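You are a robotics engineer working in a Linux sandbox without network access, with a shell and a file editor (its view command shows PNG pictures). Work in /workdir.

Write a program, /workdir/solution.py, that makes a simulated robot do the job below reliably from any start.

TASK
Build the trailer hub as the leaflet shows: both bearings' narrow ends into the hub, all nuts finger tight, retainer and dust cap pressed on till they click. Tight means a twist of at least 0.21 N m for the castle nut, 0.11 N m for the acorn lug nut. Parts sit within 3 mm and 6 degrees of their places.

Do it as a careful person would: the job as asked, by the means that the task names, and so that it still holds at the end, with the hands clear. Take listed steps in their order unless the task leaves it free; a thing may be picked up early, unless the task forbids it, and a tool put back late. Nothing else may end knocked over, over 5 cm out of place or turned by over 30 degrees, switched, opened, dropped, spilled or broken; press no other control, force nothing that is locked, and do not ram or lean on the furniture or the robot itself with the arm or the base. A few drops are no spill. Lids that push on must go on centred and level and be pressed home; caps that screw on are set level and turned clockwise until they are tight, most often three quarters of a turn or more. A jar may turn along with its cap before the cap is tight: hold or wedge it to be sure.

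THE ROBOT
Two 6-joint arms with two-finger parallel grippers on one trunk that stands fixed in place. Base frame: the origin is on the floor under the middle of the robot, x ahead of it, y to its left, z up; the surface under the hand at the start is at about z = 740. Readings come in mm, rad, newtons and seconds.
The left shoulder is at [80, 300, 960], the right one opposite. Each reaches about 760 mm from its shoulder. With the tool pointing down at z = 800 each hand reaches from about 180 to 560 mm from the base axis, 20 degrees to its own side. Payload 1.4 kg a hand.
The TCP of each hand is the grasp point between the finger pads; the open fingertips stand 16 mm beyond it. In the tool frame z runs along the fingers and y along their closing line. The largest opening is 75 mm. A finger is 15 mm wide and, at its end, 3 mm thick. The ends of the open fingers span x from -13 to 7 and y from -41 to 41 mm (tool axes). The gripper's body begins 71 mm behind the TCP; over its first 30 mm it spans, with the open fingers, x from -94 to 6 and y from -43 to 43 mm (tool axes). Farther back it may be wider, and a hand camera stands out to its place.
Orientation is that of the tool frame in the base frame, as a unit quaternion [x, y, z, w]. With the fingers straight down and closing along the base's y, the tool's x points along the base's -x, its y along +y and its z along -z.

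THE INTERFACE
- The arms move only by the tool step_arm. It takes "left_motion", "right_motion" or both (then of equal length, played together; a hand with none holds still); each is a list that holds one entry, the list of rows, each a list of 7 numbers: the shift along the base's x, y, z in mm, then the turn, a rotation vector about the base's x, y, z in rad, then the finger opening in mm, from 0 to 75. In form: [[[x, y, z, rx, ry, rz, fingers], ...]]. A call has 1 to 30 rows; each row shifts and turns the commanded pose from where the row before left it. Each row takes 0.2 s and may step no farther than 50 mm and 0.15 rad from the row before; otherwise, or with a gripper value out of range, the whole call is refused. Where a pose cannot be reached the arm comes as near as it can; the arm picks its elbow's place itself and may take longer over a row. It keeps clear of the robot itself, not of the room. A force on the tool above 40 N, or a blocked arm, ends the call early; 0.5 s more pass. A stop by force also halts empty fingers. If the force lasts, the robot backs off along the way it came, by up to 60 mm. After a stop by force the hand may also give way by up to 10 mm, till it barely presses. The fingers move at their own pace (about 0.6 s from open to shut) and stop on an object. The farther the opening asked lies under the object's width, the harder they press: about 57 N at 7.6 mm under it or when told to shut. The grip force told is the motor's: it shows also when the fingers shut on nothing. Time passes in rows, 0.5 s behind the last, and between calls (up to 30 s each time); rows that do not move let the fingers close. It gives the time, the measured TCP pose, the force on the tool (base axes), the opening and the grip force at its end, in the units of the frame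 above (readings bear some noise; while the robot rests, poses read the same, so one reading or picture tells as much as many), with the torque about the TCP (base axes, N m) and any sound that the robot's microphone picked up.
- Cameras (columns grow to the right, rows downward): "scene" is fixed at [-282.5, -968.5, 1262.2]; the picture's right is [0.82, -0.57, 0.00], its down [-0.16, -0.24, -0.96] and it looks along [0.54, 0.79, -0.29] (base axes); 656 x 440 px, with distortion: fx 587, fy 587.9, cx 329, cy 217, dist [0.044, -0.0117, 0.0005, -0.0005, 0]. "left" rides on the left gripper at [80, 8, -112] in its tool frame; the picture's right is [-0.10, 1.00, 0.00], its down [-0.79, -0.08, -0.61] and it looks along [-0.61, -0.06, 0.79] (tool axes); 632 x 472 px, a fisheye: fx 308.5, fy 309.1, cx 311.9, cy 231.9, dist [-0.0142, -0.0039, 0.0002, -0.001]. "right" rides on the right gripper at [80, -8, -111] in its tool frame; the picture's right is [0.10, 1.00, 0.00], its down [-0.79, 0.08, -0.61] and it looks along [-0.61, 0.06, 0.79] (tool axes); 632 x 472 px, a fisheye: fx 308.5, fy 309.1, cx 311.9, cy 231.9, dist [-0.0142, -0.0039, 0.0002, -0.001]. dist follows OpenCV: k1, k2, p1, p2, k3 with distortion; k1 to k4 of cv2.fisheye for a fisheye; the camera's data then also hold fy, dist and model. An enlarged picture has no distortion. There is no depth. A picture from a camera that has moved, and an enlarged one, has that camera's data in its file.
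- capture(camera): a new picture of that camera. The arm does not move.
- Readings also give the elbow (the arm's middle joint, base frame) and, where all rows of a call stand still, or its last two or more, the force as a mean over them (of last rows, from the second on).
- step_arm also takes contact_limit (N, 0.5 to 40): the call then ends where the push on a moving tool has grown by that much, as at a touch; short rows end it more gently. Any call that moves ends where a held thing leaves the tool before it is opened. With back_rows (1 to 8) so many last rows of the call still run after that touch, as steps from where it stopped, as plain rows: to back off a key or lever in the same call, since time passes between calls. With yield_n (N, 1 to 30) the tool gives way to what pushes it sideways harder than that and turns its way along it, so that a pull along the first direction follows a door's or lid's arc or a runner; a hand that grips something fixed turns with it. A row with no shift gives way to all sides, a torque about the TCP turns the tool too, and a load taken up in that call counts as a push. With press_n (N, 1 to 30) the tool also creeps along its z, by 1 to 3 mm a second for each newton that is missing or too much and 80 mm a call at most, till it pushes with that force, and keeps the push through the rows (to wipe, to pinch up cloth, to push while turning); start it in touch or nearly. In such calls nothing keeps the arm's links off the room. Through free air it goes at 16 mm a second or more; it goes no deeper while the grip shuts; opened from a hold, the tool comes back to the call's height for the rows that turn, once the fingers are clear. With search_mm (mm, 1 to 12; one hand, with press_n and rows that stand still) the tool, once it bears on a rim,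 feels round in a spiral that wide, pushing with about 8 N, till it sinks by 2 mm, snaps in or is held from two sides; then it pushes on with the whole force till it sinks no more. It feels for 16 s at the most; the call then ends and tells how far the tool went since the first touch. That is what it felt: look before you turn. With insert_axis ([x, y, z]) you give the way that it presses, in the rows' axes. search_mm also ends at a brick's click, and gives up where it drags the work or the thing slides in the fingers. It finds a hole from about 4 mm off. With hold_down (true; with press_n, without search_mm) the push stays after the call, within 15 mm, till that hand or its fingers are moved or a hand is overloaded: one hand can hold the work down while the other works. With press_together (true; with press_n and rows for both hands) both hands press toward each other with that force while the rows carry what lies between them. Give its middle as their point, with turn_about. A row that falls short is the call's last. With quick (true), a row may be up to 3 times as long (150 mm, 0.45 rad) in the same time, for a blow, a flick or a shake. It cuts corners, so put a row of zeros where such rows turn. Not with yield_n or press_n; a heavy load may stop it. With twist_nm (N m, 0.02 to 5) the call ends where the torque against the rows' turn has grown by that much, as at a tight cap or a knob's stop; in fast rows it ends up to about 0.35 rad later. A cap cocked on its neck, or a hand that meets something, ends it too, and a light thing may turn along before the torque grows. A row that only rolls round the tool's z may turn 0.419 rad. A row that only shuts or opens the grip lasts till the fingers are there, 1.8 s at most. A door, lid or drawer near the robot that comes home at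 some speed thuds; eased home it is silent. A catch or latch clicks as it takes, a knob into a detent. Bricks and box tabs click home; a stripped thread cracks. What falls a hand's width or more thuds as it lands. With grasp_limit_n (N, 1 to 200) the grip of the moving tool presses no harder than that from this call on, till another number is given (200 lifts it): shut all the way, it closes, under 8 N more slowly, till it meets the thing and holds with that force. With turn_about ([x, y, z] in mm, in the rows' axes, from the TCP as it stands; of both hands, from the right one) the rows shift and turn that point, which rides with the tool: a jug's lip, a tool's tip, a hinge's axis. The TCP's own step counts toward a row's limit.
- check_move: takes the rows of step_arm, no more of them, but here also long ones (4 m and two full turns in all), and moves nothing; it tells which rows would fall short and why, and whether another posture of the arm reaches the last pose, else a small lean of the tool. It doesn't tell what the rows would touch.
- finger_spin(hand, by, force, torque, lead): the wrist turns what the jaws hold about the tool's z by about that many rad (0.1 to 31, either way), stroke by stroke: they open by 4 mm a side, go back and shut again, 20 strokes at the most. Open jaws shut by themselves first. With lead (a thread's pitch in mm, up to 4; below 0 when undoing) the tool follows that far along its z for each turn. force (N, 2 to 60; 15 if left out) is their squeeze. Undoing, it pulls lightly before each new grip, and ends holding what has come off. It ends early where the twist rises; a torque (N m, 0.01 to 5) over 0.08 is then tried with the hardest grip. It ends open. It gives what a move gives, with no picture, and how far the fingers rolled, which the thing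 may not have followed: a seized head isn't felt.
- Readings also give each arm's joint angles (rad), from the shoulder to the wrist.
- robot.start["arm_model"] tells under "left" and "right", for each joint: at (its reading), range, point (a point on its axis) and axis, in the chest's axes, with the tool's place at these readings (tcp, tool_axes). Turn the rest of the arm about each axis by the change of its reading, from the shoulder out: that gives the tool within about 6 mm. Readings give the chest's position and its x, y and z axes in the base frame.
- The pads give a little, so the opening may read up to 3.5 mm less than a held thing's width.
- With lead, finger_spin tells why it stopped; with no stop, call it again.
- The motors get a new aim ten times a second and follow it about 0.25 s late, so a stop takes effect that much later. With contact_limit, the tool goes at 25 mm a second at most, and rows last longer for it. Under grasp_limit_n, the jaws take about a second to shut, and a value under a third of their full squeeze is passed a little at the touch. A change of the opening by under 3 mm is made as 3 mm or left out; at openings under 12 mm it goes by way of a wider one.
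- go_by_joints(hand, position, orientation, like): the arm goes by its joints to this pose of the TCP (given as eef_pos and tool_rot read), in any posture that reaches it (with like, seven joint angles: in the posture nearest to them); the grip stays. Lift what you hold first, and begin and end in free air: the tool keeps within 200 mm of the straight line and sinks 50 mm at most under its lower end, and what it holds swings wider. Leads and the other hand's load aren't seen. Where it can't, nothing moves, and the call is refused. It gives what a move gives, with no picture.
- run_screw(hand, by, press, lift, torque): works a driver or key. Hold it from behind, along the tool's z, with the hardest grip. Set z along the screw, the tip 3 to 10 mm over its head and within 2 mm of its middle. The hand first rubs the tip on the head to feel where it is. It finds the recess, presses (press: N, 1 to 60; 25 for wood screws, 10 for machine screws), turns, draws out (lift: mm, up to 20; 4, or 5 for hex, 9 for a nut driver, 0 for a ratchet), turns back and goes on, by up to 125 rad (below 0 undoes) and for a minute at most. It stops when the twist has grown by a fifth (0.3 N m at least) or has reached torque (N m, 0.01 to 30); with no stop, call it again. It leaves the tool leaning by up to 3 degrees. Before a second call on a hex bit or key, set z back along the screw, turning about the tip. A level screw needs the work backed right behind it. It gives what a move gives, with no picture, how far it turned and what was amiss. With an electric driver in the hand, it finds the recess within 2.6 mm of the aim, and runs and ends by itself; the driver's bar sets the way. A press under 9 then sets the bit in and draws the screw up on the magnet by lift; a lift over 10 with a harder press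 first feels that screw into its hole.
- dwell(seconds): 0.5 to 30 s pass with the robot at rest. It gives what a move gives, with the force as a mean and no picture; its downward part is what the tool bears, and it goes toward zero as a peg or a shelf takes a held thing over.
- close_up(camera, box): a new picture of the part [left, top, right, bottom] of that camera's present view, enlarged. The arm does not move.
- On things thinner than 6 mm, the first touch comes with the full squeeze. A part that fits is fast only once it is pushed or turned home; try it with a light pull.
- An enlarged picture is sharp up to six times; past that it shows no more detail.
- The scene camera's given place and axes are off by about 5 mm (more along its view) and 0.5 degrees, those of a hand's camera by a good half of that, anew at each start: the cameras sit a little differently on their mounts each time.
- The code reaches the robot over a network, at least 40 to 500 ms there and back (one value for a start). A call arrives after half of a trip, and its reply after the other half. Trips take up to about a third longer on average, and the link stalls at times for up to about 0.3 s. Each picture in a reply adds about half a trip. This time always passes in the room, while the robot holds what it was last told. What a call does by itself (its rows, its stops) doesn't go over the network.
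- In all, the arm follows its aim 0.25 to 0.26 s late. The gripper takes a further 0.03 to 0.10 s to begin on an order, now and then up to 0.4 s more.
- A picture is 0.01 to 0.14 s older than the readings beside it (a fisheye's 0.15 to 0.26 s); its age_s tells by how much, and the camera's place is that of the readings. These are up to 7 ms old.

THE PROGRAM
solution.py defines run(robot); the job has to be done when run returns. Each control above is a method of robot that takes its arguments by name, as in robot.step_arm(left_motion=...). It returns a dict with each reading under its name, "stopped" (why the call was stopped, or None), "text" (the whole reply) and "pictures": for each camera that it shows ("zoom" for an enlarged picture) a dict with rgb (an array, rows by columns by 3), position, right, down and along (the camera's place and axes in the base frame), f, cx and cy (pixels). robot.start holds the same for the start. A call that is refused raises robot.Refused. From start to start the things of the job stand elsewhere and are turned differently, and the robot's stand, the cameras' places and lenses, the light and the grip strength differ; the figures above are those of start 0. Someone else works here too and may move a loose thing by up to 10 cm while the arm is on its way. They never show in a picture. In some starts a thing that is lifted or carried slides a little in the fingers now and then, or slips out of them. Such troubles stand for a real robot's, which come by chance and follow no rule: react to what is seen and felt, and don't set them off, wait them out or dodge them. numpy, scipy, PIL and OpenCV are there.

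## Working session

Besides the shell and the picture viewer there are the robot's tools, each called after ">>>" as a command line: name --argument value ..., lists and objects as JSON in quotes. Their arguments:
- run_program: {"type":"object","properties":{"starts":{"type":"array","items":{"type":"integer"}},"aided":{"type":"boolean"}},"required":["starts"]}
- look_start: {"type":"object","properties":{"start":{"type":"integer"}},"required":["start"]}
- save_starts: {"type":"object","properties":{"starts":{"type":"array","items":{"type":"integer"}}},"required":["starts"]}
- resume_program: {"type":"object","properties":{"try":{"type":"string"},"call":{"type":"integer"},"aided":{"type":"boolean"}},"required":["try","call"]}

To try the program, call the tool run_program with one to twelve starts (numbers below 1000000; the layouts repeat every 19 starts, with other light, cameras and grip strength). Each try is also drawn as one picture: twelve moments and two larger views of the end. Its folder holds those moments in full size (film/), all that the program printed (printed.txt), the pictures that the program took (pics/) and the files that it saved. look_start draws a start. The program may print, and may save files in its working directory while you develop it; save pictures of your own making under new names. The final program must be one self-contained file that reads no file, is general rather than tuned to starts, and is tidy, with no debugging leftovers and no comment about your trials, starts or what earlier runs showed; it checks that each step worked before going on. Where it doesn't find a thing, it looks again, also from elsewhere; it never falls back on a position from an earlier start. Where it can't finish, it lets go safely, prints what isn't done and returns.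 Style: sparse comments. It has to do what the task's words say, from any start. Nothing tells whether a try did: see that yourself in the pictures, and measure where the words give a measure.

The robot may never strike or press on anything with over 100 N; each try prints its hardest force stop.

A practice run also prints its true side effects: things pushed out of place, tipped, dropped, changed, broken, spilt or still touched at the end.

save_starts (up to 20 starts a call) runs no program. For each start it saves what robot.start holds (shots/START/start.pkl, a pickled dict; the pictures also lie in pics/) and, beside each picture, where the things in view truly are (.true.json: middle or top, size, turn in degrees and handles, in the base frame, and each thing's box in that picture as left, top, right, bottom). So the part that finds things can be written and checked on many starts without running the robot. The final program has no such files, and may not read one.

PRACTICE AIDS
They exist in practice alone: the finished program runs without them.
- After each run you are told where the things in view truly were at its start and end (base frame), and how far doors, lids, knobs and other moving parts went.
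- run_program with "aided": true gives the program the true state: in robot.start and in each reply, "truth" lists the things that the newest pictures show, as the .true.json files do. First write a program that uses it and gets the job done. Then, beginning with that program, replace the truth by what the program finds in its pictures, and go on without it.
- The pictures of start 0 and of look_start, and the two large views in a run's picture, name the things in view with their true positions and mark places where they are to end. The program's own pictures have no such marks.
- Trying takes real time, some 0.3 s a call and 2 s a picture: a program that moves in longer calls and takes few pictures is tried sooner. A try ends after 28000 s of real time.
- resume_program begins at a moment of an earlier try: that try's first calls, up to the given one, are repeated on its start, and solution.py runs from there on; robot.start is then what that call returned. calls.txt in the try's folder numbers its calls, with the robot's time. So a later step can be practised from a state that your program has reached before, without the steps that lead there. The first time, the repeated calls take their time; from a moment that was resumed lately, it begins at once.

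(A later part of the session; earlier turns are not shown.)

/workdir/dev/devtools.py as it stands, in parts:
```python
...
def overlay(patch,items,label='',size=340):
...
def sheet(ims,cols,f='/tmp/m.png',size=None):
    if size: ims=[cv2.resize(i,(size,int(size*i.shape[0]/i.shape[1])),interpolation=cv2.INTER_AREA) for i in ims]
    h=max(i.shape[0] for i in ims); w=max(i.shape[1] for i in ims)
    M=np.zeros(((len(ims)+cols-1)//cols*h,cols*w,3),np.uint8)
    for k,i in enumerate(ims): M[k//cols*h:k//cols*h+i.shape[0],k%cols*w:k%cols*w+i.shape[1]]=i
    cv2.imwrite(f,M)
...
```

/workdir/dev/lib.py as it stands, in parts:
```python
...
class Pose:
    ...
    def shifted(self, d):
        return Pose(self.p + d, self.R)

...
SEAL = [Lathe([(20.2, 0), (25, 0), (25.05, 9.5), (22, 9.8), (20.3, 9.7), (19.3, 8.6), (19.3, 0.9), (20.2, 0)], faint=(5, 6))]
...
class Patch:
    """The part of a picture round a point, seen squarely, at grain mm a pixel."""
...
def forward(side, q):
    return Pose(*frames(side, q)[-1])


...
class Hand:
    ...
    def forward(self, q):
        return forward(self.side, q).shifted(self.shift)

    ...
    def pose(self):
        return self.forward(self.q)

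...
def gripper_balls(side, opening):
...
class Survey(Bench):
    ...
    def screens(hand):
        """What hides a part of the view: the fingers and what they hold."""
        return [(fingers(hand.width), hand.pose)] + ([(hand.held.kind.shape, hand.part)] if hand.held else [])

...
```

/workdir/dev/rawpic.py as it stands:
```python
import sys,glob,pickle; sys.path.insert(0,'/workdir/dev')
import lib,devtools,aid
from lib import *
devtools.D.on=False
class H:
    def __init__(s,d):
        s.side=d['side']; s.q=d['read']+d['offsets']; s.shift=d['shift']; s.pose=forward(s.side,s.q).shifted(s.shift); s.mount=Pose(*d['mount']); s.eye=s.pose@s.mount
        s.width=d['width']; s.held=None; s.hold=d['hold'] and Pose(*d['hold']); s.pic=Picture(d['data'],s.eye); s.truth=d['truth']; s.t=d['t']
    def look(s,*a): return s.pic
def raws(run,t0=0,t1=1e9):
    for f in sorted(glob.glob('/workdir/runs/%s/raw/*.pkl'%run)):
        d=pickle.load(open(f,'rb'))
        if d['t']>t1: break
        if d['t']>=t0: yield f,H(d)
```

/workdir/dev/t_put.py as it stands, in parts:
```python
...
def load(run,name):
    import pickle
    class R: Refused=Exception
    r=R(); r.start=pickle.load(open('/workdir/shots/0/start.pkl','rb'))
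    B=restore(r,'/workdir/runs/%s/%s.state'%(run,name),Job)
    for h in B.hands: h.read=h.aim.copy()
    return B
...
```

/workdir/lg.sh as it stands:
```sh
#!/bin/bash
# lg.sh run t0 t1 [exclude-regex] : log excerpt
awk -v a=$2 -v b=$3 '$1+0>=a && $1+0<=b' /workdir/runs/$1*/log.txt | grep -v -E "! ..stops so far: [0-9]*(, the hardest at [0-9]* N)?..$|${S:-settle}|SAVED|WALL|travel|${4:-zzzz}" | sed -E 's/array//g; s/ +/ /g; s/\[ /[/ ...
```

```bash
cd /workdir; for s in 101 109; do t0=$(grep "lifted grease" runs/056_start$s/log.txt | tail -1 | awk '{print $1}'); t1=$(grep "SAVED step0" runs/056_start$s/log.txt | awk '{print $1}'); ./lg.sh 056_start$s $t0 $t1 "found\|fix\|stand\|SAVED\|WALL\|cmp" | cut -c1-110; echo; done
```

```text
 269.9 lifted grease seal w 34.3 2.0
 269.9 feel grease seal [0.4 0.6 -1.0] [0.0 0.0 0.0] 0.7 w 34.3
 275.0 feel grease seal [-0.0 -0. 0.0] [-0.1 -0.4 -0.0] 0.7 w 34.3
 275.0 stand [0.6 4.3 -0.7]
 275.0 align [-5.0 -1.9 5.2] 0.4
 275.0 cmp grease seal rel [-3.5 -3.0 165.3] true [445.0, 248.0, 901.0] tilt 1 hub [([516.0, 407.0, 777.0], -8
 279.8 feel grease seal [0.1 0.0 -0.1] [-0.0 0.3 -0.0] 0.7 w 34.3
 279.8 stand [0.4 3.0 -0.4]
 279.8 align [1.3 1.7 0.1] 0.9
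 279.8 cmp grease seal rel [3.1 0.7 160.2] true [452.0, 251.0, 896.0] tilt 1 hub [([516.0, 407.0, 777.0], -84.
 282.1 sink [-1.1 -1.4 139.7 ] [-0.9 0.6 0.2]
 283.6 sink [0.8 0.6 125.1] [0.3 0.8 0.5]
 285.0 sink [0.1 -1.9 110.0] [-0.1 0.6 1.3]
 286.5 sink [0.0 0.8 94.0] [-0.1 -0.2 -0.1]
 287.9 sink [-0.1 -1.9 77.9 ] [0.8 -0.4 0.7]
 289.0 sink [-0.7 0.3 72.2] [-1.2 -1. 0.6]
 289.8 feel grease seal [-0.2 -0.1 0.8] [0.2 1.2 0.0] 0.6 w 48.6
 289.8 stand [0.5 2.3 1.0]
 289.8 align [-0.3 2.4 -0.1] 2.0
 289.8 cmp grease seal rel [1.1 1.4 75.4] true [451.0, 252.0, 814.0] tilt 1 hub [([516.0, 407.0, 777.0], -84.0
 294.7 feel grease seal [0.1 -0.0 -0.3] [0.1 -0.0 0.0] 0.6 w 48.6
 294.7 stand [0.2 2.8 1.3]
 294.7 align [1.4 0.9 0.1] 0.3
 294.7 cmp grease seal rel [2.9 0.1 75.7] true [453.0, 250.0, 814.0] tilt 0 hub [([516.0, 407.0, 777.0], -84.0
 298.3 feel grease seal [0.0 -0.0 0.0] [0.0 0.0 0.0] 0.6 w 48.6
 298.3 stand [0.5 2.0 1.0]
 298.3 align [1.0 1.8 0.4] 0.6
 298.3 cmp grease seal rel [2.6 0.8 76.0] true [452.0, 251.0, 814.0] tilt 0 hub [([516.0, 407.0, 777.0], -84.0
 300.7 feel grease seal [-0.1 0.0 0.1] [-0.3 -0.2 -0.1 ] 0.6 w 48.6
 300.7 stand [0.5 1.8 1.0]
 300.7 align [1.0 1.4 0.2 ] 0.7
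 300.7 cmp grease seal rel [2.5 0.5 75.8 ] true [452.0, 251.0, 814.0] tilt 0 hub [([516.0, 407.0, 777.0], -84.
 303.2 feel grease seal [0.0 -0.0 -0.1] [0.5 -0.0 0.1] 0.6 w 48.6
 303.2 stand [0.6 3.0 0.9]
 303.2 align [1.0 0.6 -0.0] 0.1
 303.2 cmp grease seal rel [2.7 -0.2 75.5] true [452.0, 250.0, 813.0] tilt 1 hub [([516.0, 407.0, 777.0], -84.
 305.9 feel grease seal [-0.6 0.2 0.3] [-1.2 -9.7 -0.4] 0.4 w 48.6
 305.9 stand [0.3 2.3 0.8]
 305.9 entered [-0.4 -0.0 61.2] height 60.7 tilt 9.8
 305.9 cmp grease seal rel [0.1 0.4 65.9] true [450.0, 250.0, 804.0] tilt 1 hub [([516.0, 407.0, 777.0], -84.0
 308.0 feel grease seal [0.6 -0.3 -0.1 ] [1.3 9.7 0.4] 0.7 w 48.6
 308.0 stand [0.5 2.9 1.7]
 308.0 align [-0.7 2.3 -1.0] 1.4
 308.0 cmp grease seal rel [1. 1.5 74.5] true [450.0, 250.0, 813.0] tilt 1 hub [([516.0, 407.0, 777.0], -84.0)
 311.6 feel grease seal [0.1 0.0 -0.3] [-0.1 -0.1 -0.0] 0.6 w 48.6
 311.6 stand [0.0 1.5 1.2]
 311.6 align [2.2 2.7 0.2] 0.3
 311.6 cmp grease seal rel [4.0 1.9 75.8] true [453.0, 251.0, 814.0] tilt 0 hub [([516.0, 407.0, 777.0], -84.0
 316.4 feel grease seal [-0.0 -0.0 0.1] [0.3 0.2 0.0] 0.6 w 48.6
 316.4 stand [0.7 1.2 1.7 ]
 316.4 align [0.0 2.0 -1.1] 0.7
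 316.4 cmp grease seal rel [1.5 1.2 74.4] true [451.0, 250.0, 812.0] tilt 1 hub [([516.0, 407.0, 777.0], -84.0
 319.9 feel grease seal [-0.0 0.0 -0.0] [-0.5 -0.2 -0.1] 0.6 w 48.6
 319.9 stand [0.4 1.8 1.4 ]
 319.9 align [1.4 0.7 0.5 ] 0.4
 319.9 cmp grease seal rel [2.9 -0. 76.1 ] true [452.0, 249.0, 814.0] tilt 1 hub [([516.0, 407.0, 777.0], -84.
 323.4 feel grease seal [-0.1 0.0 0.3 ] [-0.2 -0.0 -0.0] 0.6 w 48.6
 323.4 stand [0.5 2.9 1.3]
 323.4 align [1.2 0.3 0.0] 0.5
 323.4 cmp grease seal rel [2.8 -0.4 75.6] true [452.0, 248.0, 814.0] tilt 1 hub [([516.0, 407.0, 777.0], -84.
 326.1 feel grease seal [0.1 0.0 -0.3] [-0.4 0.3 -0.1] 0.6 w 48.6
 326.1 stand [0.2 2.4 1.1]
 326.1 entered [-0.3 -0.0 63.7] height 63.9 tilt 0.3
 326.1 cmp grease seal rel [0.1 -0.3 68.5] true [450.0, 250.0, 806.0] tilt 1 hub [([516.0, 407.0, 777.0], -84.
 327.9 sink [-1.9 -1.6 58.2] [-1.2 0.9 2.6]
 337.1 stand [0.1 0.4 -0.1]
 337.1 inspect grease seal height 57.8 seat 57.4 [-0.4 -0.2 58.3 ] tilt 0.2 0.8
 337.1 STEP 1 inner bearing

 265.9 lifted grease seal w 32.0 2.1
 265.9 feel grease seal [1.5 0.5 -2.6] [-0.1 0.4 -0.0] 0.7 w 32.0
 271.7 feel grease seal [0.1 0.0 -0.2] [-0.0 0.0 -0.0] 0.7 w 32.0
 271.7 stand [-1.8 -2.6 -2.3]
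 271.7 align [-0.9 4.0 8.0] 0.7
 271.7 cmp grease seal rel [2.0 4.8 168.1 ] true [450.0, 154.0, 903.0] tilt 0 hub [([506.0, 394.0, 777.0], 158
 276.8 feel grease seal [0.0 -0. -0.0] [-0.0 0.0 -0.0] 0.7 w 32.0
 276.8 stand [-2.3 -1.6 -1.4 ]
 276.8 align [0.4 0.4 -1.1] 0.5
 276.8 cmp grease seal rel [3.4 1. 158.9 ] true [451.0, 151.0, 894.0] tilt 1 hub [([506.0, 394.0, 777.0], 158.
 279.2 sink [-0.6 1.2 138.6] [-0.4 1.1 1.5]
 280.7 sink [-1.3 -0.0 124.7] [-0.4 -0.2 0.9]
 282.2 sink [-0.5 0.6 110.4] [-0.4 -0.1 0.7]
 283.6 sink [-1.2 -0.6 96.3] [-0.4 -0.1 2. ]
 285.2 sink [0.6 1.4 80.4] [0.2 0.1 0.2]
 286.5 sink [0.1 -0.7 73.0] [0. 0.6 1.2]
 287.4 feel grease seal [-0.6 -0.0 1.4] [-0.1 0.8 -0.0] 0.7 w 48.6
 287.4 stand [-2.0 -2.1 -0.4]
 287.4 align [-2.3 1.0 0.3] 1.5
 287.4 cmp grease seal rel [-0.2 1.1 75.9] true [449.0, 151.0, 814.0] tilt 1 hub [([506.0, 394.0, 777.0], 158.
 291.0 feel grease seal [-0.0 0.0 -0.0] [-0.1 -0.2 -0.0] 0.7 w 48.6
 291.0 stand [-2.1 -2.4 -0.5]
 291.0 align [-1.1 1.3 -0.6] 0.4
 291.0 cmp grease seal rel [0.8 1.4 74.9] true [450.0, 151.0, 813.0] tilt 1 hub [([506.0, 394.0, 777.0], 158.0
 293.6 feel grease seal [-0.0 -0.0 0.0] [0.1 -0.1 0.0] 0.7 w 48.6
 293.6 stand [-2.3 -2.5 -0.4]
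 293.6 align [-0.9 1.6 -1.0] 0.5
 293.6 cmp grease seal rel [1.1 1.6 74.5] true [450.0, 152.0, 812.0] tilt 1 hub [([506.0, 394.0, 777.0], 158.0
 297.5 feel grease seal [0.0 -0.0 0.0] [0.1 0.2 0.0] 0.8 w 48.6
 297.5 stand [-2.0 -2.4 -0.3]
 297.5 align [-0.9 0.4 -0.5] 0.7
 297.5 cmp grease seal rel [1.0 0.5 75.0] true [450.0, 150.0, 813.0] tilt 1 hub [([506.0, 394.0, 777.0], 158.0
 300.9 sink [0.5 1.3 66.0] [-1. -1.7 2.3]
 305.8 wriggled [0.3 2.0 57.8] [-1.4 -1.6 0.1]
 306.7 feel grease seal [-0. 0.0 -0.1] [-0.3 0.3 -0.0] 0.8 w 48.6
 306.7 stand [-1.5 -0.6 -0.0]
 306.7 entered [-0.2 0.2 58.0] height 58.1 tilt 0.1
 306.7 cmp grease seal rel [0.4 0.2 62.8] true [450.0, 150.0, 801.0] tilt 1 hub [([506.0, 394.0, 777.0], 158.0
 316.7 stand [0.2 -0.9 1.0]
 316.7 inspect grease seal height 57.7 seat 57.4 [-0.3 0.4 58.1] tilt 0.4 0.9
 316.7 STEP 1 inner bearing
```

```bash
cd /workdir; cat > /tmp/v.py <<'EOF'
import sys; sys.path.insert(0,'/workdir/dev')
from rawpic import *
import re
ims=[]
for run,t in (('056_start112',273.8),('056_start112',301.4),('056_start101',305.9),('056_start104',300.5),('056_start104',305.5),('056_start112',336.3)):
    f,h=next(raws(run,t-.06)); T=[x for x in h.truth if 'seal' in x['name']]
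    c=h.pose@h.hold@(5*Z) if h.hold else np.array(T[0]['centre'],float)
    ims.append(devtools.overlay(Patch(h.pic,c,48,.25),[(SEAL,h.pose@h.hold,Survey.screens(h))] if h.hold else [],'%s %s'%(t,T and (T[0]['centre'],T[0]['tilt'])),330))
devtools.sheet(ims,3)
EOF
python3 /tmp/v.py
```

```text
(no output)
```

View /tmp/m.png

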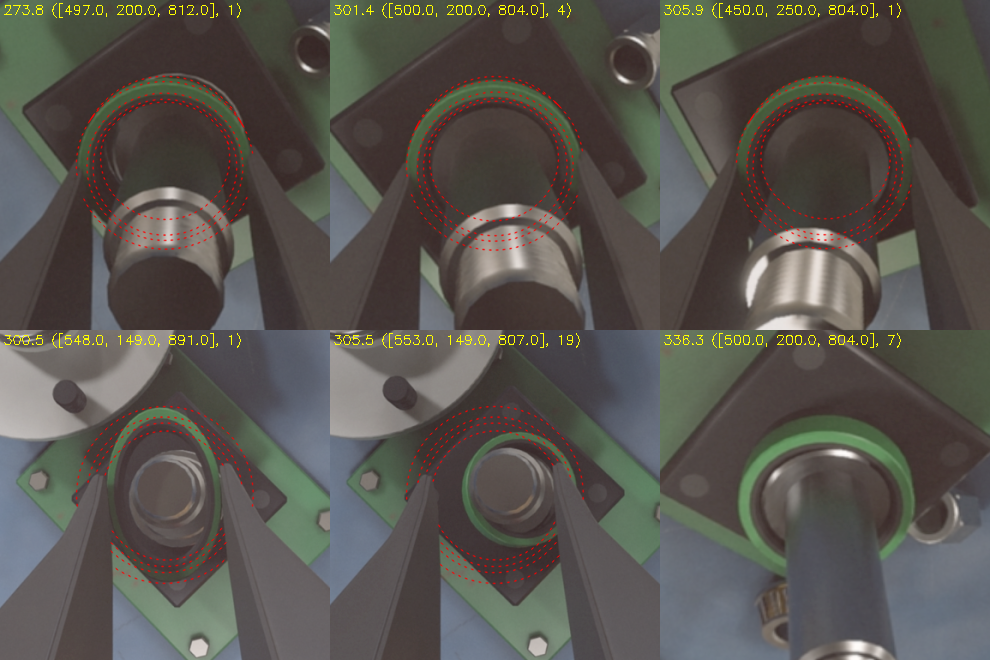

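```bash
cd /workdir; S=zzz ./lg.sh 056_start104 241 285 "found\|fix" | cut -c1-150; python3 - <<'EOF'
import glob,re,numpy as np
A=[];N=[]
for f in sorted(glob.glob('/workdir/runs/056_*/log.txt')):
    n=0
    for l in open(f):
        if 'close in' in l:
            v=[float(x) for x in re.findall(r'-?\d+\.\d*',l)]; A.append(v[1:]); n+=1
        if 'gripping' in l: N.append(n); n=0
A=np.array(A); print(len(A),np.bincount(N))
for lo,hi in((-9,0.9),(0.9,2),(2,3),(3,9)):
    m=(A[:,0]>lo)&(A[:,0]<=hi); print(lo,hi,m.sum(),A[m,1:].mean(0).round(1),A[m,1:].std(0).round(1),np.percentile(A[m,3],[10,50,90]).round(1))
EOF
```

```text
 241.5 see grease seal (([0.5, 0.4 , -0.4]), 0.8) 0.7
 243.0 settle [2.1 -1.9 0.2 -0.8 0.0 -0.0] [0. -4.2 0. -11.9 -3.0 -14.0]
 244.0 settle [1.1 0.2 -0.0 -0.5 0.1 0.2] [-8.8 0. -4.7 0. -11.5 0. ]
 244.9 settle [-1.1 1.2 -0.4 -0.0 0.3 0.0] [0. 0. 6.2 0. 0. 0. ]
 247.3 close in 2.5 [-3.4 0.6 -2.6]
 248.4 settle [-0.6 1.0 -0.1 -0.3 0.2 0.1] [-5.4 0. -0. 4.2 -8.3 3.9]
 249.4 settle [-0.1 0.5 -0.0 -0.2 0.0 -0.1] [0. 0. 0. 3.2 0. -4.3]
 250.4 settle [0.0 1.1 -0.1 -0.2 0.1 0.0] [-5.7 -0. 0. 2.1 -5.8 0. ]
 252.7 close in 2.0 [-1.7 0.7 -1.8]
 253.5 gripping, miss [2.0 -1.1 2.7]
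 257.1 lifted grease seal w 34.2 0.1
 257.1 TROUBLE grease seal 1 Trouble('missed the grease seal') ['fit', 'fetch', 'take']
 266.6 fix board [-2.7 1.8 3.1] 0.7
 266.6 found grease seal [378.2 99.6 744.8 ] tilt 0.0 287.2
 270.8 see grease seal (([-3.8, -1.0, 3.0]), 0.6) 0.8
 272.5 see grease seal (([-1.7, -0.7, -0.6]), 0.7) 0.7
 274.0 settle [-1.5 0.8 0.8 0.1 -0.1 0.0] [0. -3.9 -0. 13.0 4.2 -11.8]
 275.0 settle [-1.6 -0.3 -1.1 0.2 -0.2 0.3] [5.2 4.3 -0. 0. 6.0 -3.3]
 275.9 settle [-2.0 0.2 0.7 0.0 -0.3 0.5] [0. -9.1 13.0 0. 0. 0. ]
 278.3 close in 1.3 [-1.8 -5.0 -3.3]
 279.4 settle [-0.8 -0.5 0.1 0.2 -0.2 0.0] [2.8 0. 0. 2.6 0. -2.5]
 280.4 settle [-0.1 -0.7 0.1 0.3 -0.2 0.2] [2.6 0. 0. 0. 0. 6.1]
 281.4 settle [-1.9 -0.1 -0.1 0.3 -0.2 0.2] [4.5 0. -0. 7.7 6.4 -4.4]
 283.7 close in 2.8 [-0.8 -3. -2.0]
 284.5 gripping, miss [2.1 4.9 3.6 ]
236 [  0 154  16   8   0   0   0   1   0   0   0   0   0   0   0   0   1]
-9 0.9 128 [-0.   0.  -0.2] [1.2 0.7 0.8] [-1.  -0.4  0.5]
0.9 2 32 [-0.1  0.1 -0.5] [1.3 1.3 1.4] [-1.8 -0.8  0.8]
2 3 32 [-0.8  0.1 -0.8] [1.4 1.4 2. ] [-2.7 -1.1  0.5]
3 9 43 [ 0.   1.4 -3.7] [2.5 2.9 3. ] [-7.9 -3.7 -0.6]
```

```bash
cd /workdir; ./lg.sh 056_start96 355 450 "fix\|SAVED\|WALL" | cut -c1-130 | head -40;  ./lg.sh 056_start112 545 660 "fix\|SAVED\|WALL" | cut -c1-130 | head -50
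```

```text
 363.1 see lug nut (([-2.5, 1.6, 3.5 ]), 93.2) 0.7
 365.8 see lug nut (([-0.7, -0.2, -0.4]), 92.9) 0.7
 372.1 close in 6.3 [2.1 5.4 -5.9]
 377.5 close in 6.5 [3.1 5.9 -4.9]
 383.0 close in 6.7 [3.2 5.0 -5.9]
 383.8 TROUBLE hub 0 Trouble("something is in the fingers' way") ['fit', 'clear_round_spindle', 'shift', 'restage', 'take', 'close
 387.5 restage lug nut [431.4 176.5 750.8] [(4.5, 'left'), (4.8, 'right')] rests [0. 0.0 0.1 0.2 0.2 0.3]
 393.9 see lug nut (([-2.8, 1.9, 5.0]), 92.4) 0.7
 396.5 see lug nut (([-0.5 , 1.1, -2.5]), 92.7) 0.7
 402.8 close in 6.2 [0.5 3. -6.3]
 408.2 close in 5.5 [0.9 3.3 -6.9]
 413.7 close in 6.2 [1.0 3.4 -7.1 ]
 414.5 TROUBLE hub 1 Trouble("something is in the fingers' way") ['fit', 'clear_round_spindle', 'shift', 'restage', 'take', 'close
 418.2 restage lug nut [431.4 176.5 750.8] [(4.0, 'left'), (4.2, 'right')] rests [0. 0.0 0.1 0.2 0.2 0.3]
 425.3 see lug nut (([-2.4, 3.7, 4.1]), 93.0) 0.7
 427.9 see lug nut (([-0.9, -1.4, -0.1]), 92.9) 0.7
 434.2 close in 5.7 [1.8 4.7 -5.0]
 439.7 close in 5.1 [2.2 4.9 -4.2]
 445.2 close in 6.2 [2.4 3.0 -5.1]
 446.0 TROUBLE hub 2 Trouble("something is in the fingers' way") ['fit', 'clear_round_spindle', 'shift', 'restage', 'take', 'close
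 449.7 restage lug nut [431.4 176.5 750.8] [(4.4, 'left'), (5.9, 'right')] rests [0. 0.0 0.1 0.2 0.2 0.3]
 548.3 close in -0.5 [0.8 0.2 -0.9]
 549.3 gripping, miss [-1.2 -0.1 0.6]
 552.8 lifted lug nut w 20.7 50.6
 552.8 feel lug nut [-1.5 0.0 1.2] [0.0 -0.4 0.0] 0.7 w 20.7
 568.8 see lug nut (([-1.0, 1.6 , 0.6]), 0.0) 0.5
 568.8 put lug nut [530.3 432.9 757.3] [0. -0. 1.]
 568.8 restage lug nut [570.4 192.4 758.0] [(12.7, 'left')] rests [0. 0.0 0.1 0.2 0.2 0.3]
 577.8 see lug nut None 0.0
 577.8 TROUBLE hub 0 Missing('cannot find the lug nut') ['fit', 'clear_round_spindle', 'shift', 'restage', 'take', 'see']
 586.0 fix stand [0.5 -1.3 -0.3] 0.5
 589.7 fix stand [-0.4 -0.6 -2. ] 0.5
 589.7 found lug nut [569.9 192.2 758.4] tilt 127.8 113.8
 589.7 restage lug nut [569.9 192.2 758.4] [(11.5, 'left')] rests [0. 0.0 0.1 0.2 0.2 0.3]
 599.3 see lug nut None 0.0
 599.3 TROUBLE hub 1 Missing('cannot find the lug nut') ['fit', 'clear_round_spindle', 'shift', 'restage', 'take', 'see']
 609.1 fix stand [1.3 -0.6 0.2 ] 0.5
 609.1 found lug nut [569.0 190.9 758.4] tilt 128.1 104.7
 609.1 restage lug nut [569.0 190.9 758.4] [(13.1, 'left')] rests [0. 0.0 0.1 0.2 0.2 0.3]
 619.4 see lug nut (([0.0, 1.4, -3.8]), 128.8) 0.6
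 621.4 see lug nut (([-0.0, -1.8, 2.9]), 126.7) 0.5
 629.0 close in 7.9 [3.9 -3.7 -8.1 ]
 635.7 close in 7.5 [3.8 -4.3 -8.3]
 642.4 close in 7.3 [3.8 -4.0 -8.1]
 643.6 TROUBLE hub 2 Trouble("something is in the fingers' way") ['fit', 'clear_round_spindle', 'shift', 'restage', 'take', 'close
 649.4 restage lug nut [569.0 190.9 758.4] [(13.9, 'left')] rests [0. 0.0 0.1 0.2 0.2 0.3]
 654.0 see lug nut (([1.8 , -4.8, -3.8]), 121.2) 0.7
 658.2 see lug nut None 0.0
 658.2 TROUBLE hub 3 Missing('cannot find the lug nut') ['fit', 'clear_round_spindle', 'shift', 'restage', 'take', 'see']
```

```bash
cd /workdir; cat dev/mv2.py | head -20; python3 dev/mv2.py 056_start104 274.5 284 | cut -c1-220; cat > /tmp/v.py <<'EOF'
import sys; sys.path.insert(0,'/workdir/dev')
from rawpic import *
ims=[]
for a in sys.argv[1:]:
    run,t=a.split(':'); f,h=next(raws('056_start'+run,float(t)-.06)); im=(255*(h.pic.rgb[:,:,::-1]/255.)**.75).astype(np.uint8).copy(); cv2.putText(im,a,(5,30),0,1,(0,255,255),2); ims.append(im)
devtools.sheet(ims,3,size=340)
EOF
python3 /tmp/v.py 96:363.1 96:365.8 96:396.5 112:577.8 112:619.4 112:621.4
```

```text
import sys,glob,pickle; sys.path.insert(0,'/workdir/dev')
from lib import *
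r=glob.glob('/workdir/runs/'+sys.argv[1]+'*')[0]; t0,t1=map(float,sys.argv[2:4]); f=open(r+'/moves.pkl','rb')
while True:
    try: m=pickle.load(f)
    except EOFError: break
    if t0<=m['t']<=t1:
        s=m['side']; print('%.1f'%m['t'],'n',len(m['aims']),'at',forward(s,m['read']).p.round(1),'aim',(forward(s,m['aims'][-1]).p-forward(s,m['read']).p).round(1),'dq',((m['aims'][-1]-m['read'])*1e3).round(),'fr',(friction(s,m['read'])*1e3).round(),'F',m['force'].round(1))
275.0 n 2 at [380.5 103.2 759.8] aim [0.7 1.6 4. ] dq [  4. -25.   9.   0.  26.  -2.] fr [ 5. 20. 14. 12. 19.  9.] F [-2.5 -0.1  0.5]
275.9 n 2 at [381.2 102.3 756.4] aim [-4.5  1.4 -5.4] dq [  8.  -1.  16. -14.  26.  -2.] fr [ 5. 20. 14. 12. 19.  9.] F [-1.4  2.1  2.9]
276.9 n 2 at [382.2 103.4 756.9] aim [-3.2 -0.6  8. ] dq [  4. -37.  30.  -5.   3.   3.] fr [ 5. 20. 14. 12. 19.  9.] F [ 0.7 -0.4 -0.1]
278.3 n 4 at [382.7 103.3 756.5] aim [-3.6  1.5 -7.2] dq [  3.  11.   9. -12.  15.   4.] fr [ 5. 20. 14. 12. 19.  9.] F [-3.5  2.5  3.5]
279.4 n 3 at [379.4 103.4 757.4] aim [-1.5 -0.5  4.5] dq [ 11. -42.  37. -26.  30.  21.] fr [ 5. 20. 14. 12. 19.  9.] F [3.5 0.8 0.1]
280.4 n 2 at [378.4 103.7 757.5] aim [-2.2 -3.3  1.6] dq [11. -4.  0.  5.  0. -0.] fr [ 5. 20. 14. 12. 19.  9.] F [-1.6  0.8  0.5]
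281.4 n 2 at [380.9 102.8 758. ] aim [-2.4 -3.9  0.5] dq [11. -7. 11. -9.  0. 20.] fr [ 5. 20. 14. 12. 19.  9.] F [-2.2  1.   1.2]
282.4 n 2 at [379.5 101.9 758.4] aim [-3.3  0.1 -2.3] dq [10. -2.  2.  5. 25. -2.] fr [ 5. 20. 14. 12. 19.  9.] F [-2.6  0.7  1. ]
283.7 n 4 at [380.2 103.1 756.1] aim [-5.1  0.6 -7.4] dq [  6.  11.  11. -11.  14.   7.] fr [ 5. 20. 14. 12. 19.  9.] F [-1.1  1.6  3.9]
```

View /tmp/m.png

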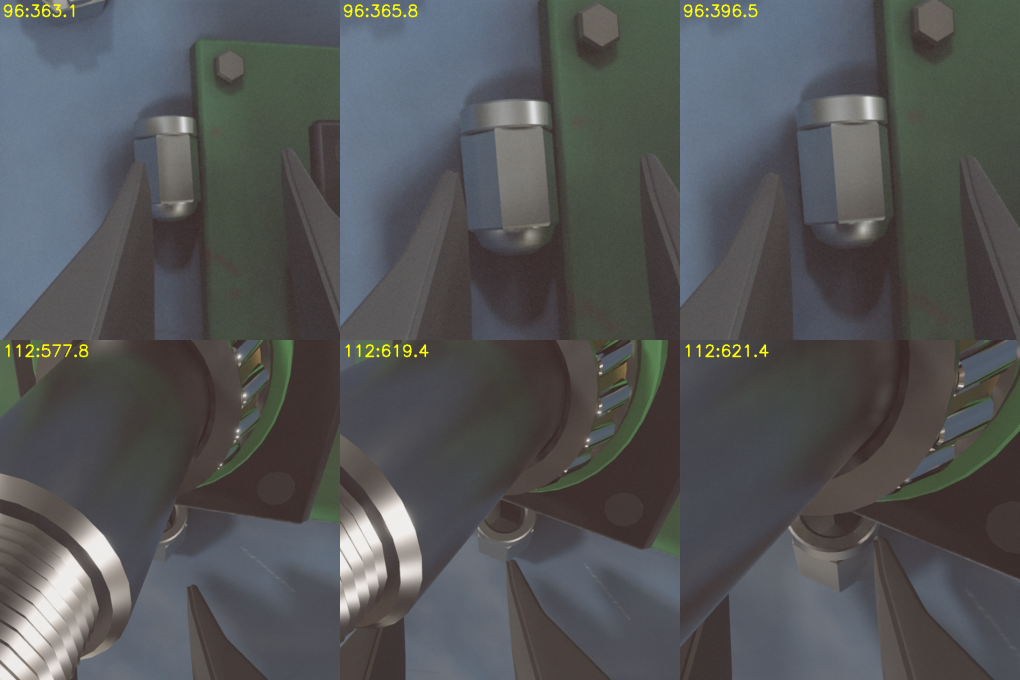

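```bash
cd /workdir; cat > dev/stall.py <<'EOF'
from rawpic import *
# stall.py RUN tpic t : fingertips at time t, with the reckoning of the picture at tpic
run,tp,t=sys.argv[1],float(sys.argv[2]),float(sys.argv[3])
f,h=next(raws(run,tp-.06)); d=pickle.load(open(f,'rb')); F=open('/workdir/runs/%s/moves.pkl'%run,'rb')
while True:
    m=pickle.load(F)
    if m['t']>=t-.06: break
P=forward(h.side,m['read']+d['offsets']).shifted(d['shift'])
print('tool',P.p,'x',P.R[:,0],'y',P.R[:,1],'z',P.R[:,2],'w',h.width,'F',m['force'],'T',m['torque'],'q',m['read'])
print((P@gripper_balls(h.side,h.width)[[0,1,4,5],:3]).round(1).tolist())
print([(x['name'],x['centre'],x['yaw'],x['tilt']) for x in h.truth if np.linalg.norm(np.array(x['centre'])-P.p)<60])
EOF
cd dev; python3 stall.py 056_start96 365.8 372.1; python3 stall.py 056_start96 396.5 402.8; python3 stall.py 056_start112 621.4 629; cd ..; ./lg.sh 056_start95 1325 1400 "fix\|SAVED\|WALL" | cut -c1-130 | head -24; ./lg.sh 056_start96 500 530 "fix\|SAVED\|WALL" | cut -c1-130 | head
```

```text
tool [429.26 158.21 770.68] x [-0.22  0.78  0.58] y [0.94 0.   0.35] z [ 0.27  0.62 -0.74] w 35.7 F [-1.3  1.7  7.7] T [-0.68  0.19  0.01] q [ 0.72  1.02  1.48  0.85  2.25 -0.65]
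[[452.6, 163.2, 763.3], [416.3, 163.0, 749.9], [450.1, 172.0, 769.8], [413.8, 171.8, 756.4]]
[('acorn lug nut', [428.0, 178.0, 750.0], 2.0, 93)]
tool [427.61 158.47 767.11] x [-0.21  0.79  0.58] y [0.94 0.   0.34] z [ 0.27  0.61 -0.74] w 35.7 F [-1.4  1.4  8.7] T [-0.82  0.26  0.  ] q [ 0.72  1.01  1.5   0.83  2.24 -0.66]
[[450.9, 163.2, 759.5], [414.5, 163.1, 746.4], [448.5, 172.2, 766.0], [412.1, 172.1, 752.9]]
[('acorn lug nut', [428.0, 178.0, 750.0], 2.0, 93)]
tool [568.12 193.68 778.82] x [-0.96 -0.29  0.02] y [-0.27  0.85 -0.46] z [ 0.12 -0.45 -0.89] w 33.3 F [-3.3  0.9  6.2] T [0.11 0.04 0.  ] q [0.03 1.16 0.94 0.83 1.1  0.38]
[[570.3, 204.0, 757.2], [580.0, 173.3, 774.0], [559.5, 200.7, 757.4], [569.1, 170.0, 774.2]]
[('acorn lug nut', [571.0, 191.0, 754.0], 89.0, 122)]
1329.8 see lug nut (([0.7, 6.8, -0.1]), 107.2) 0.7
1332.2 see lug nut (([-0.2, 0.3, 0.9]), 107.2) 0.8
1339.4 close in 9.1 [-2.3 0.7 -9.5]
1345.8 close in 7.4 [-3.7 0.4 -8.3]
1352.2 close in 7.6 [-3.7 0.4 -8.3]
1353.1 TROUBLE lug nut 0 Trouble("something is in the fingers' way") ['fit', 'fetch', 'shift', 'restage', 'take', 'close_in']
1357.2 restage lug nut [404.6 -11.5 754.8] [(8.3, 'left'), (9.5, 'right')] rests [0.5 0.7 0.8 0.9 0.9 1.0]
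1375.9 see lug nut (([-1.3, 1.1, 0.6]), 107.9) 0.7
1378.6 see lug nut (([2.0, 0.7, -0.3]), 107.9) 0.7
1385.8 close in 3.0 [-0.9 3.8 -3.7]
1392.0 close in 2.7 [-1.0 3.4 -3.7 ]
1398.2 close in 3.0 [-0.4 3.0 -3.8]
1399.1 TROUBLE lug nut 1 Trouble("something is in the fingers' way") ['fit', 'fetch', 'shift', 'restage', 'take', 'close_in']
 504.0 close in 6.1 [1.8 5.0 -6.0]
 509.5 close in 6.2 [1.9 4.6 -5.8]
 510.2 TROUBLE hub 4 Trouble("something is in the fingers' way") ['fit', 'clear_round_spindle', 'shift', 'restage', 'take', 'close
 513.9 restage lug nut [431.4 176.5 750.8] [(4.2, 'left'), (6.4, 'right')] rests [0. 0.0 0.1 0.2 0.2 0.3]
 521.6 see lug nut (([-3.3, 1.5 , 4.2 ]), 92.7) 0.6
 524.6 see lug nut (([3.6, 0.0, -0.1]), 92.9) 0.7
```

```bash
cd /workdir/dev; python3 stall.py 056_start104 272.5 278.3;  python3 stall.py 056_start104 241.5 252.7; grep "calibrate left" ../runs/056_start104/log.txt | tail -1; python3 stall.py 056_start95 1332.2 1345.8;  python3 stall.py 056_start95 1378.6 1392; python3 /tmp/v.py 104:270.8 104:272.5 104:288.1 95:1329.8 95:1332.2 95:1378.6
```

```text
tool [386.89 105.99 759.43] x [-0.42 -0.69  0.59] y [-0.85  0.53  0.01] z [-0.32 -0.5  -0.81] w 64.0 F [-3.5  2.5  3.5] T [ 0.02 -0.1   0.01] q [0.21 0.96 1.61 0.81 0.99 1.13]
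[[356.1, 120.1, 744.5], [413.0, 84.8, 744.0], [351.3, 112.3, 751.1], [408.2, 77.0, 750.6]]
[('hub grease seal', [378.0, 101.0, 745.0], 118.0, 0)]
tool [378.15  95.75 759.88] x [0.11 0.96 0.27] y [ 0.99 -0.11 -0.01] z [ 0.02  0.26 -0.96] w 64.0 F [-2.2  0.3  4.7] T [-0.07  0.15  0.03] q [ 0.77  0.92  1.48  0.9   1.78 -0.92]
[[411.1, 90.8, 743.8], [344.5, 98.0, 744.5], [412.3, 101.6, 746.8], [345.7, 108.8, 747.5]]
[('hub grease seal', [377.0, 100.0, 745.0], 117.0, 0)]
 135.8 calibrate left [-0.    0.18  0.14  0.42 -0.48  1.32] [  0.    -0.     5.04 551.28 148.91  -0.01 534.36 -99.41  -1.61] rms [0.57 0.98 0.8  0.7  0.42 0.56]
tool [404.15 -10.72 772.32] x [-0.66 -0.44 -0.61] y [-0.55  0.83  0.  ] z [ 0.51  0.34 -0.79] w 29.9 F [-11.4 -14.8  18. ] T [ 2.   -1.04  0.59] q [ 0.76  0.63  2.01 -0.16  1.71  0.09]
[[406.2, 10.4, 763.9], [424.4, -17.1, 763.9], [398.7, 5.4, 757.1], [416.9, -22.0, 757.0]]
[('acorn lug nut', [406.0, -10.0, 752.0], 123.0, 108)]
tool [403.89 -16.72 770.39] x [ 0.83  0.55 -0.04] y [ 0.55 -0.83 -0.01] z [-0.04 -0.02 -1.  ] w 35.5 F [-2.6  3.   4.9] T [-0.08 -0.04  0.02] q [ 0.81  0.94  1.31  0.92  1.52 -1.73]
[[409.3, -36.1, 755.7], [388.1, -4.0, 756.0], [418.8, -29.9, 755.2], [397.5, 2.3, 755.5]]
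[('acorn lug nut', [406.0, -10.0, 752.0], 123.0, 108)]
```

View /tmp/m.png

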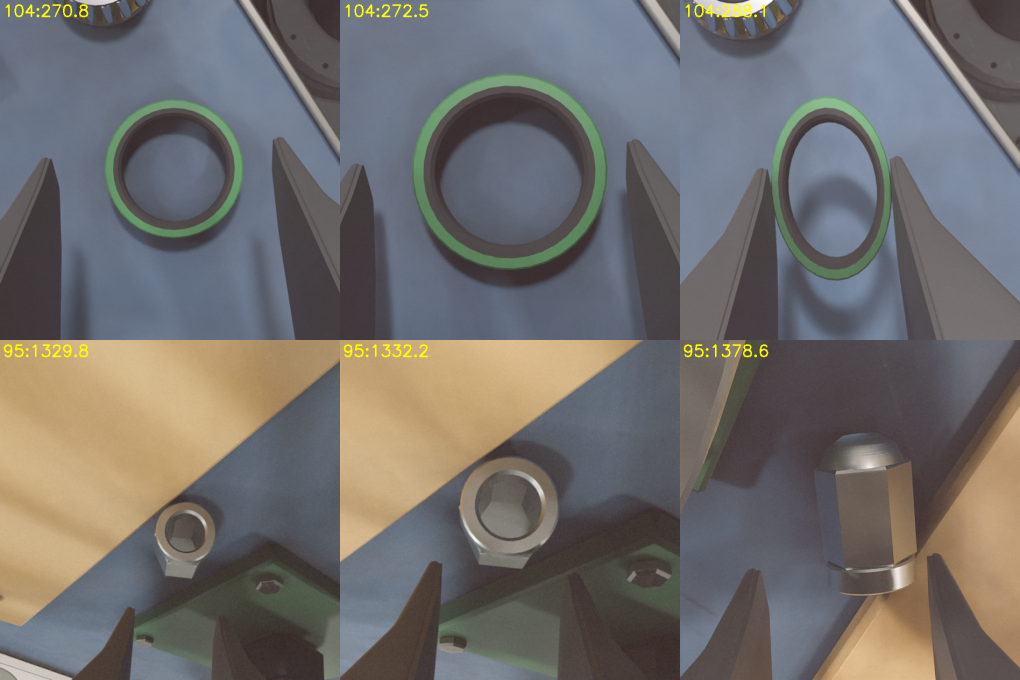

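```bash
cd /workdir; ls runs/056_start109/film; python3 -c "
import cv2,glob
print([cv2.imread(f).shape for f in sorted(glob.glob('runs/056_start109/film/*.*g'))[-4:]])"; grep -n "def fingers" -A14 src/2_shapes.py
```

```text
00_0s.png
01_55s.png
02_118s.png
03_203s.png
04_323s.png
05_492s.png
06_751s.png
07_930s.png
08_1149s.png
09_1415s.png
10_1742s.png
11_2121s.png
[(400, 640, 3), (400, 640, 3), (400, 640, 3), (400, 640, 3)]
165:def fingers(opening):
166-    tip = [(x, y, 16) for x in (-3.5, 7.3) for y in (-0.1, 2.87)]
167-    root = [(x, y, -4) for x in (-23, 7.3) for y in (0.2, 6.35)]
168-    rest = [(x, y, -70) for x in (-79, 7.3) for y in (1.5, 20)]
169-    return [Block([(x, side * (opening / 2 + y), z) for x, y, z in corners], step=0.8, drawn=drawn)
170-            for side in (1, -1) for corners, drawn in ((tip + root, True), (root + rest, False))]
171-
172-
```

View /workdir/runs/056_start109/film.png

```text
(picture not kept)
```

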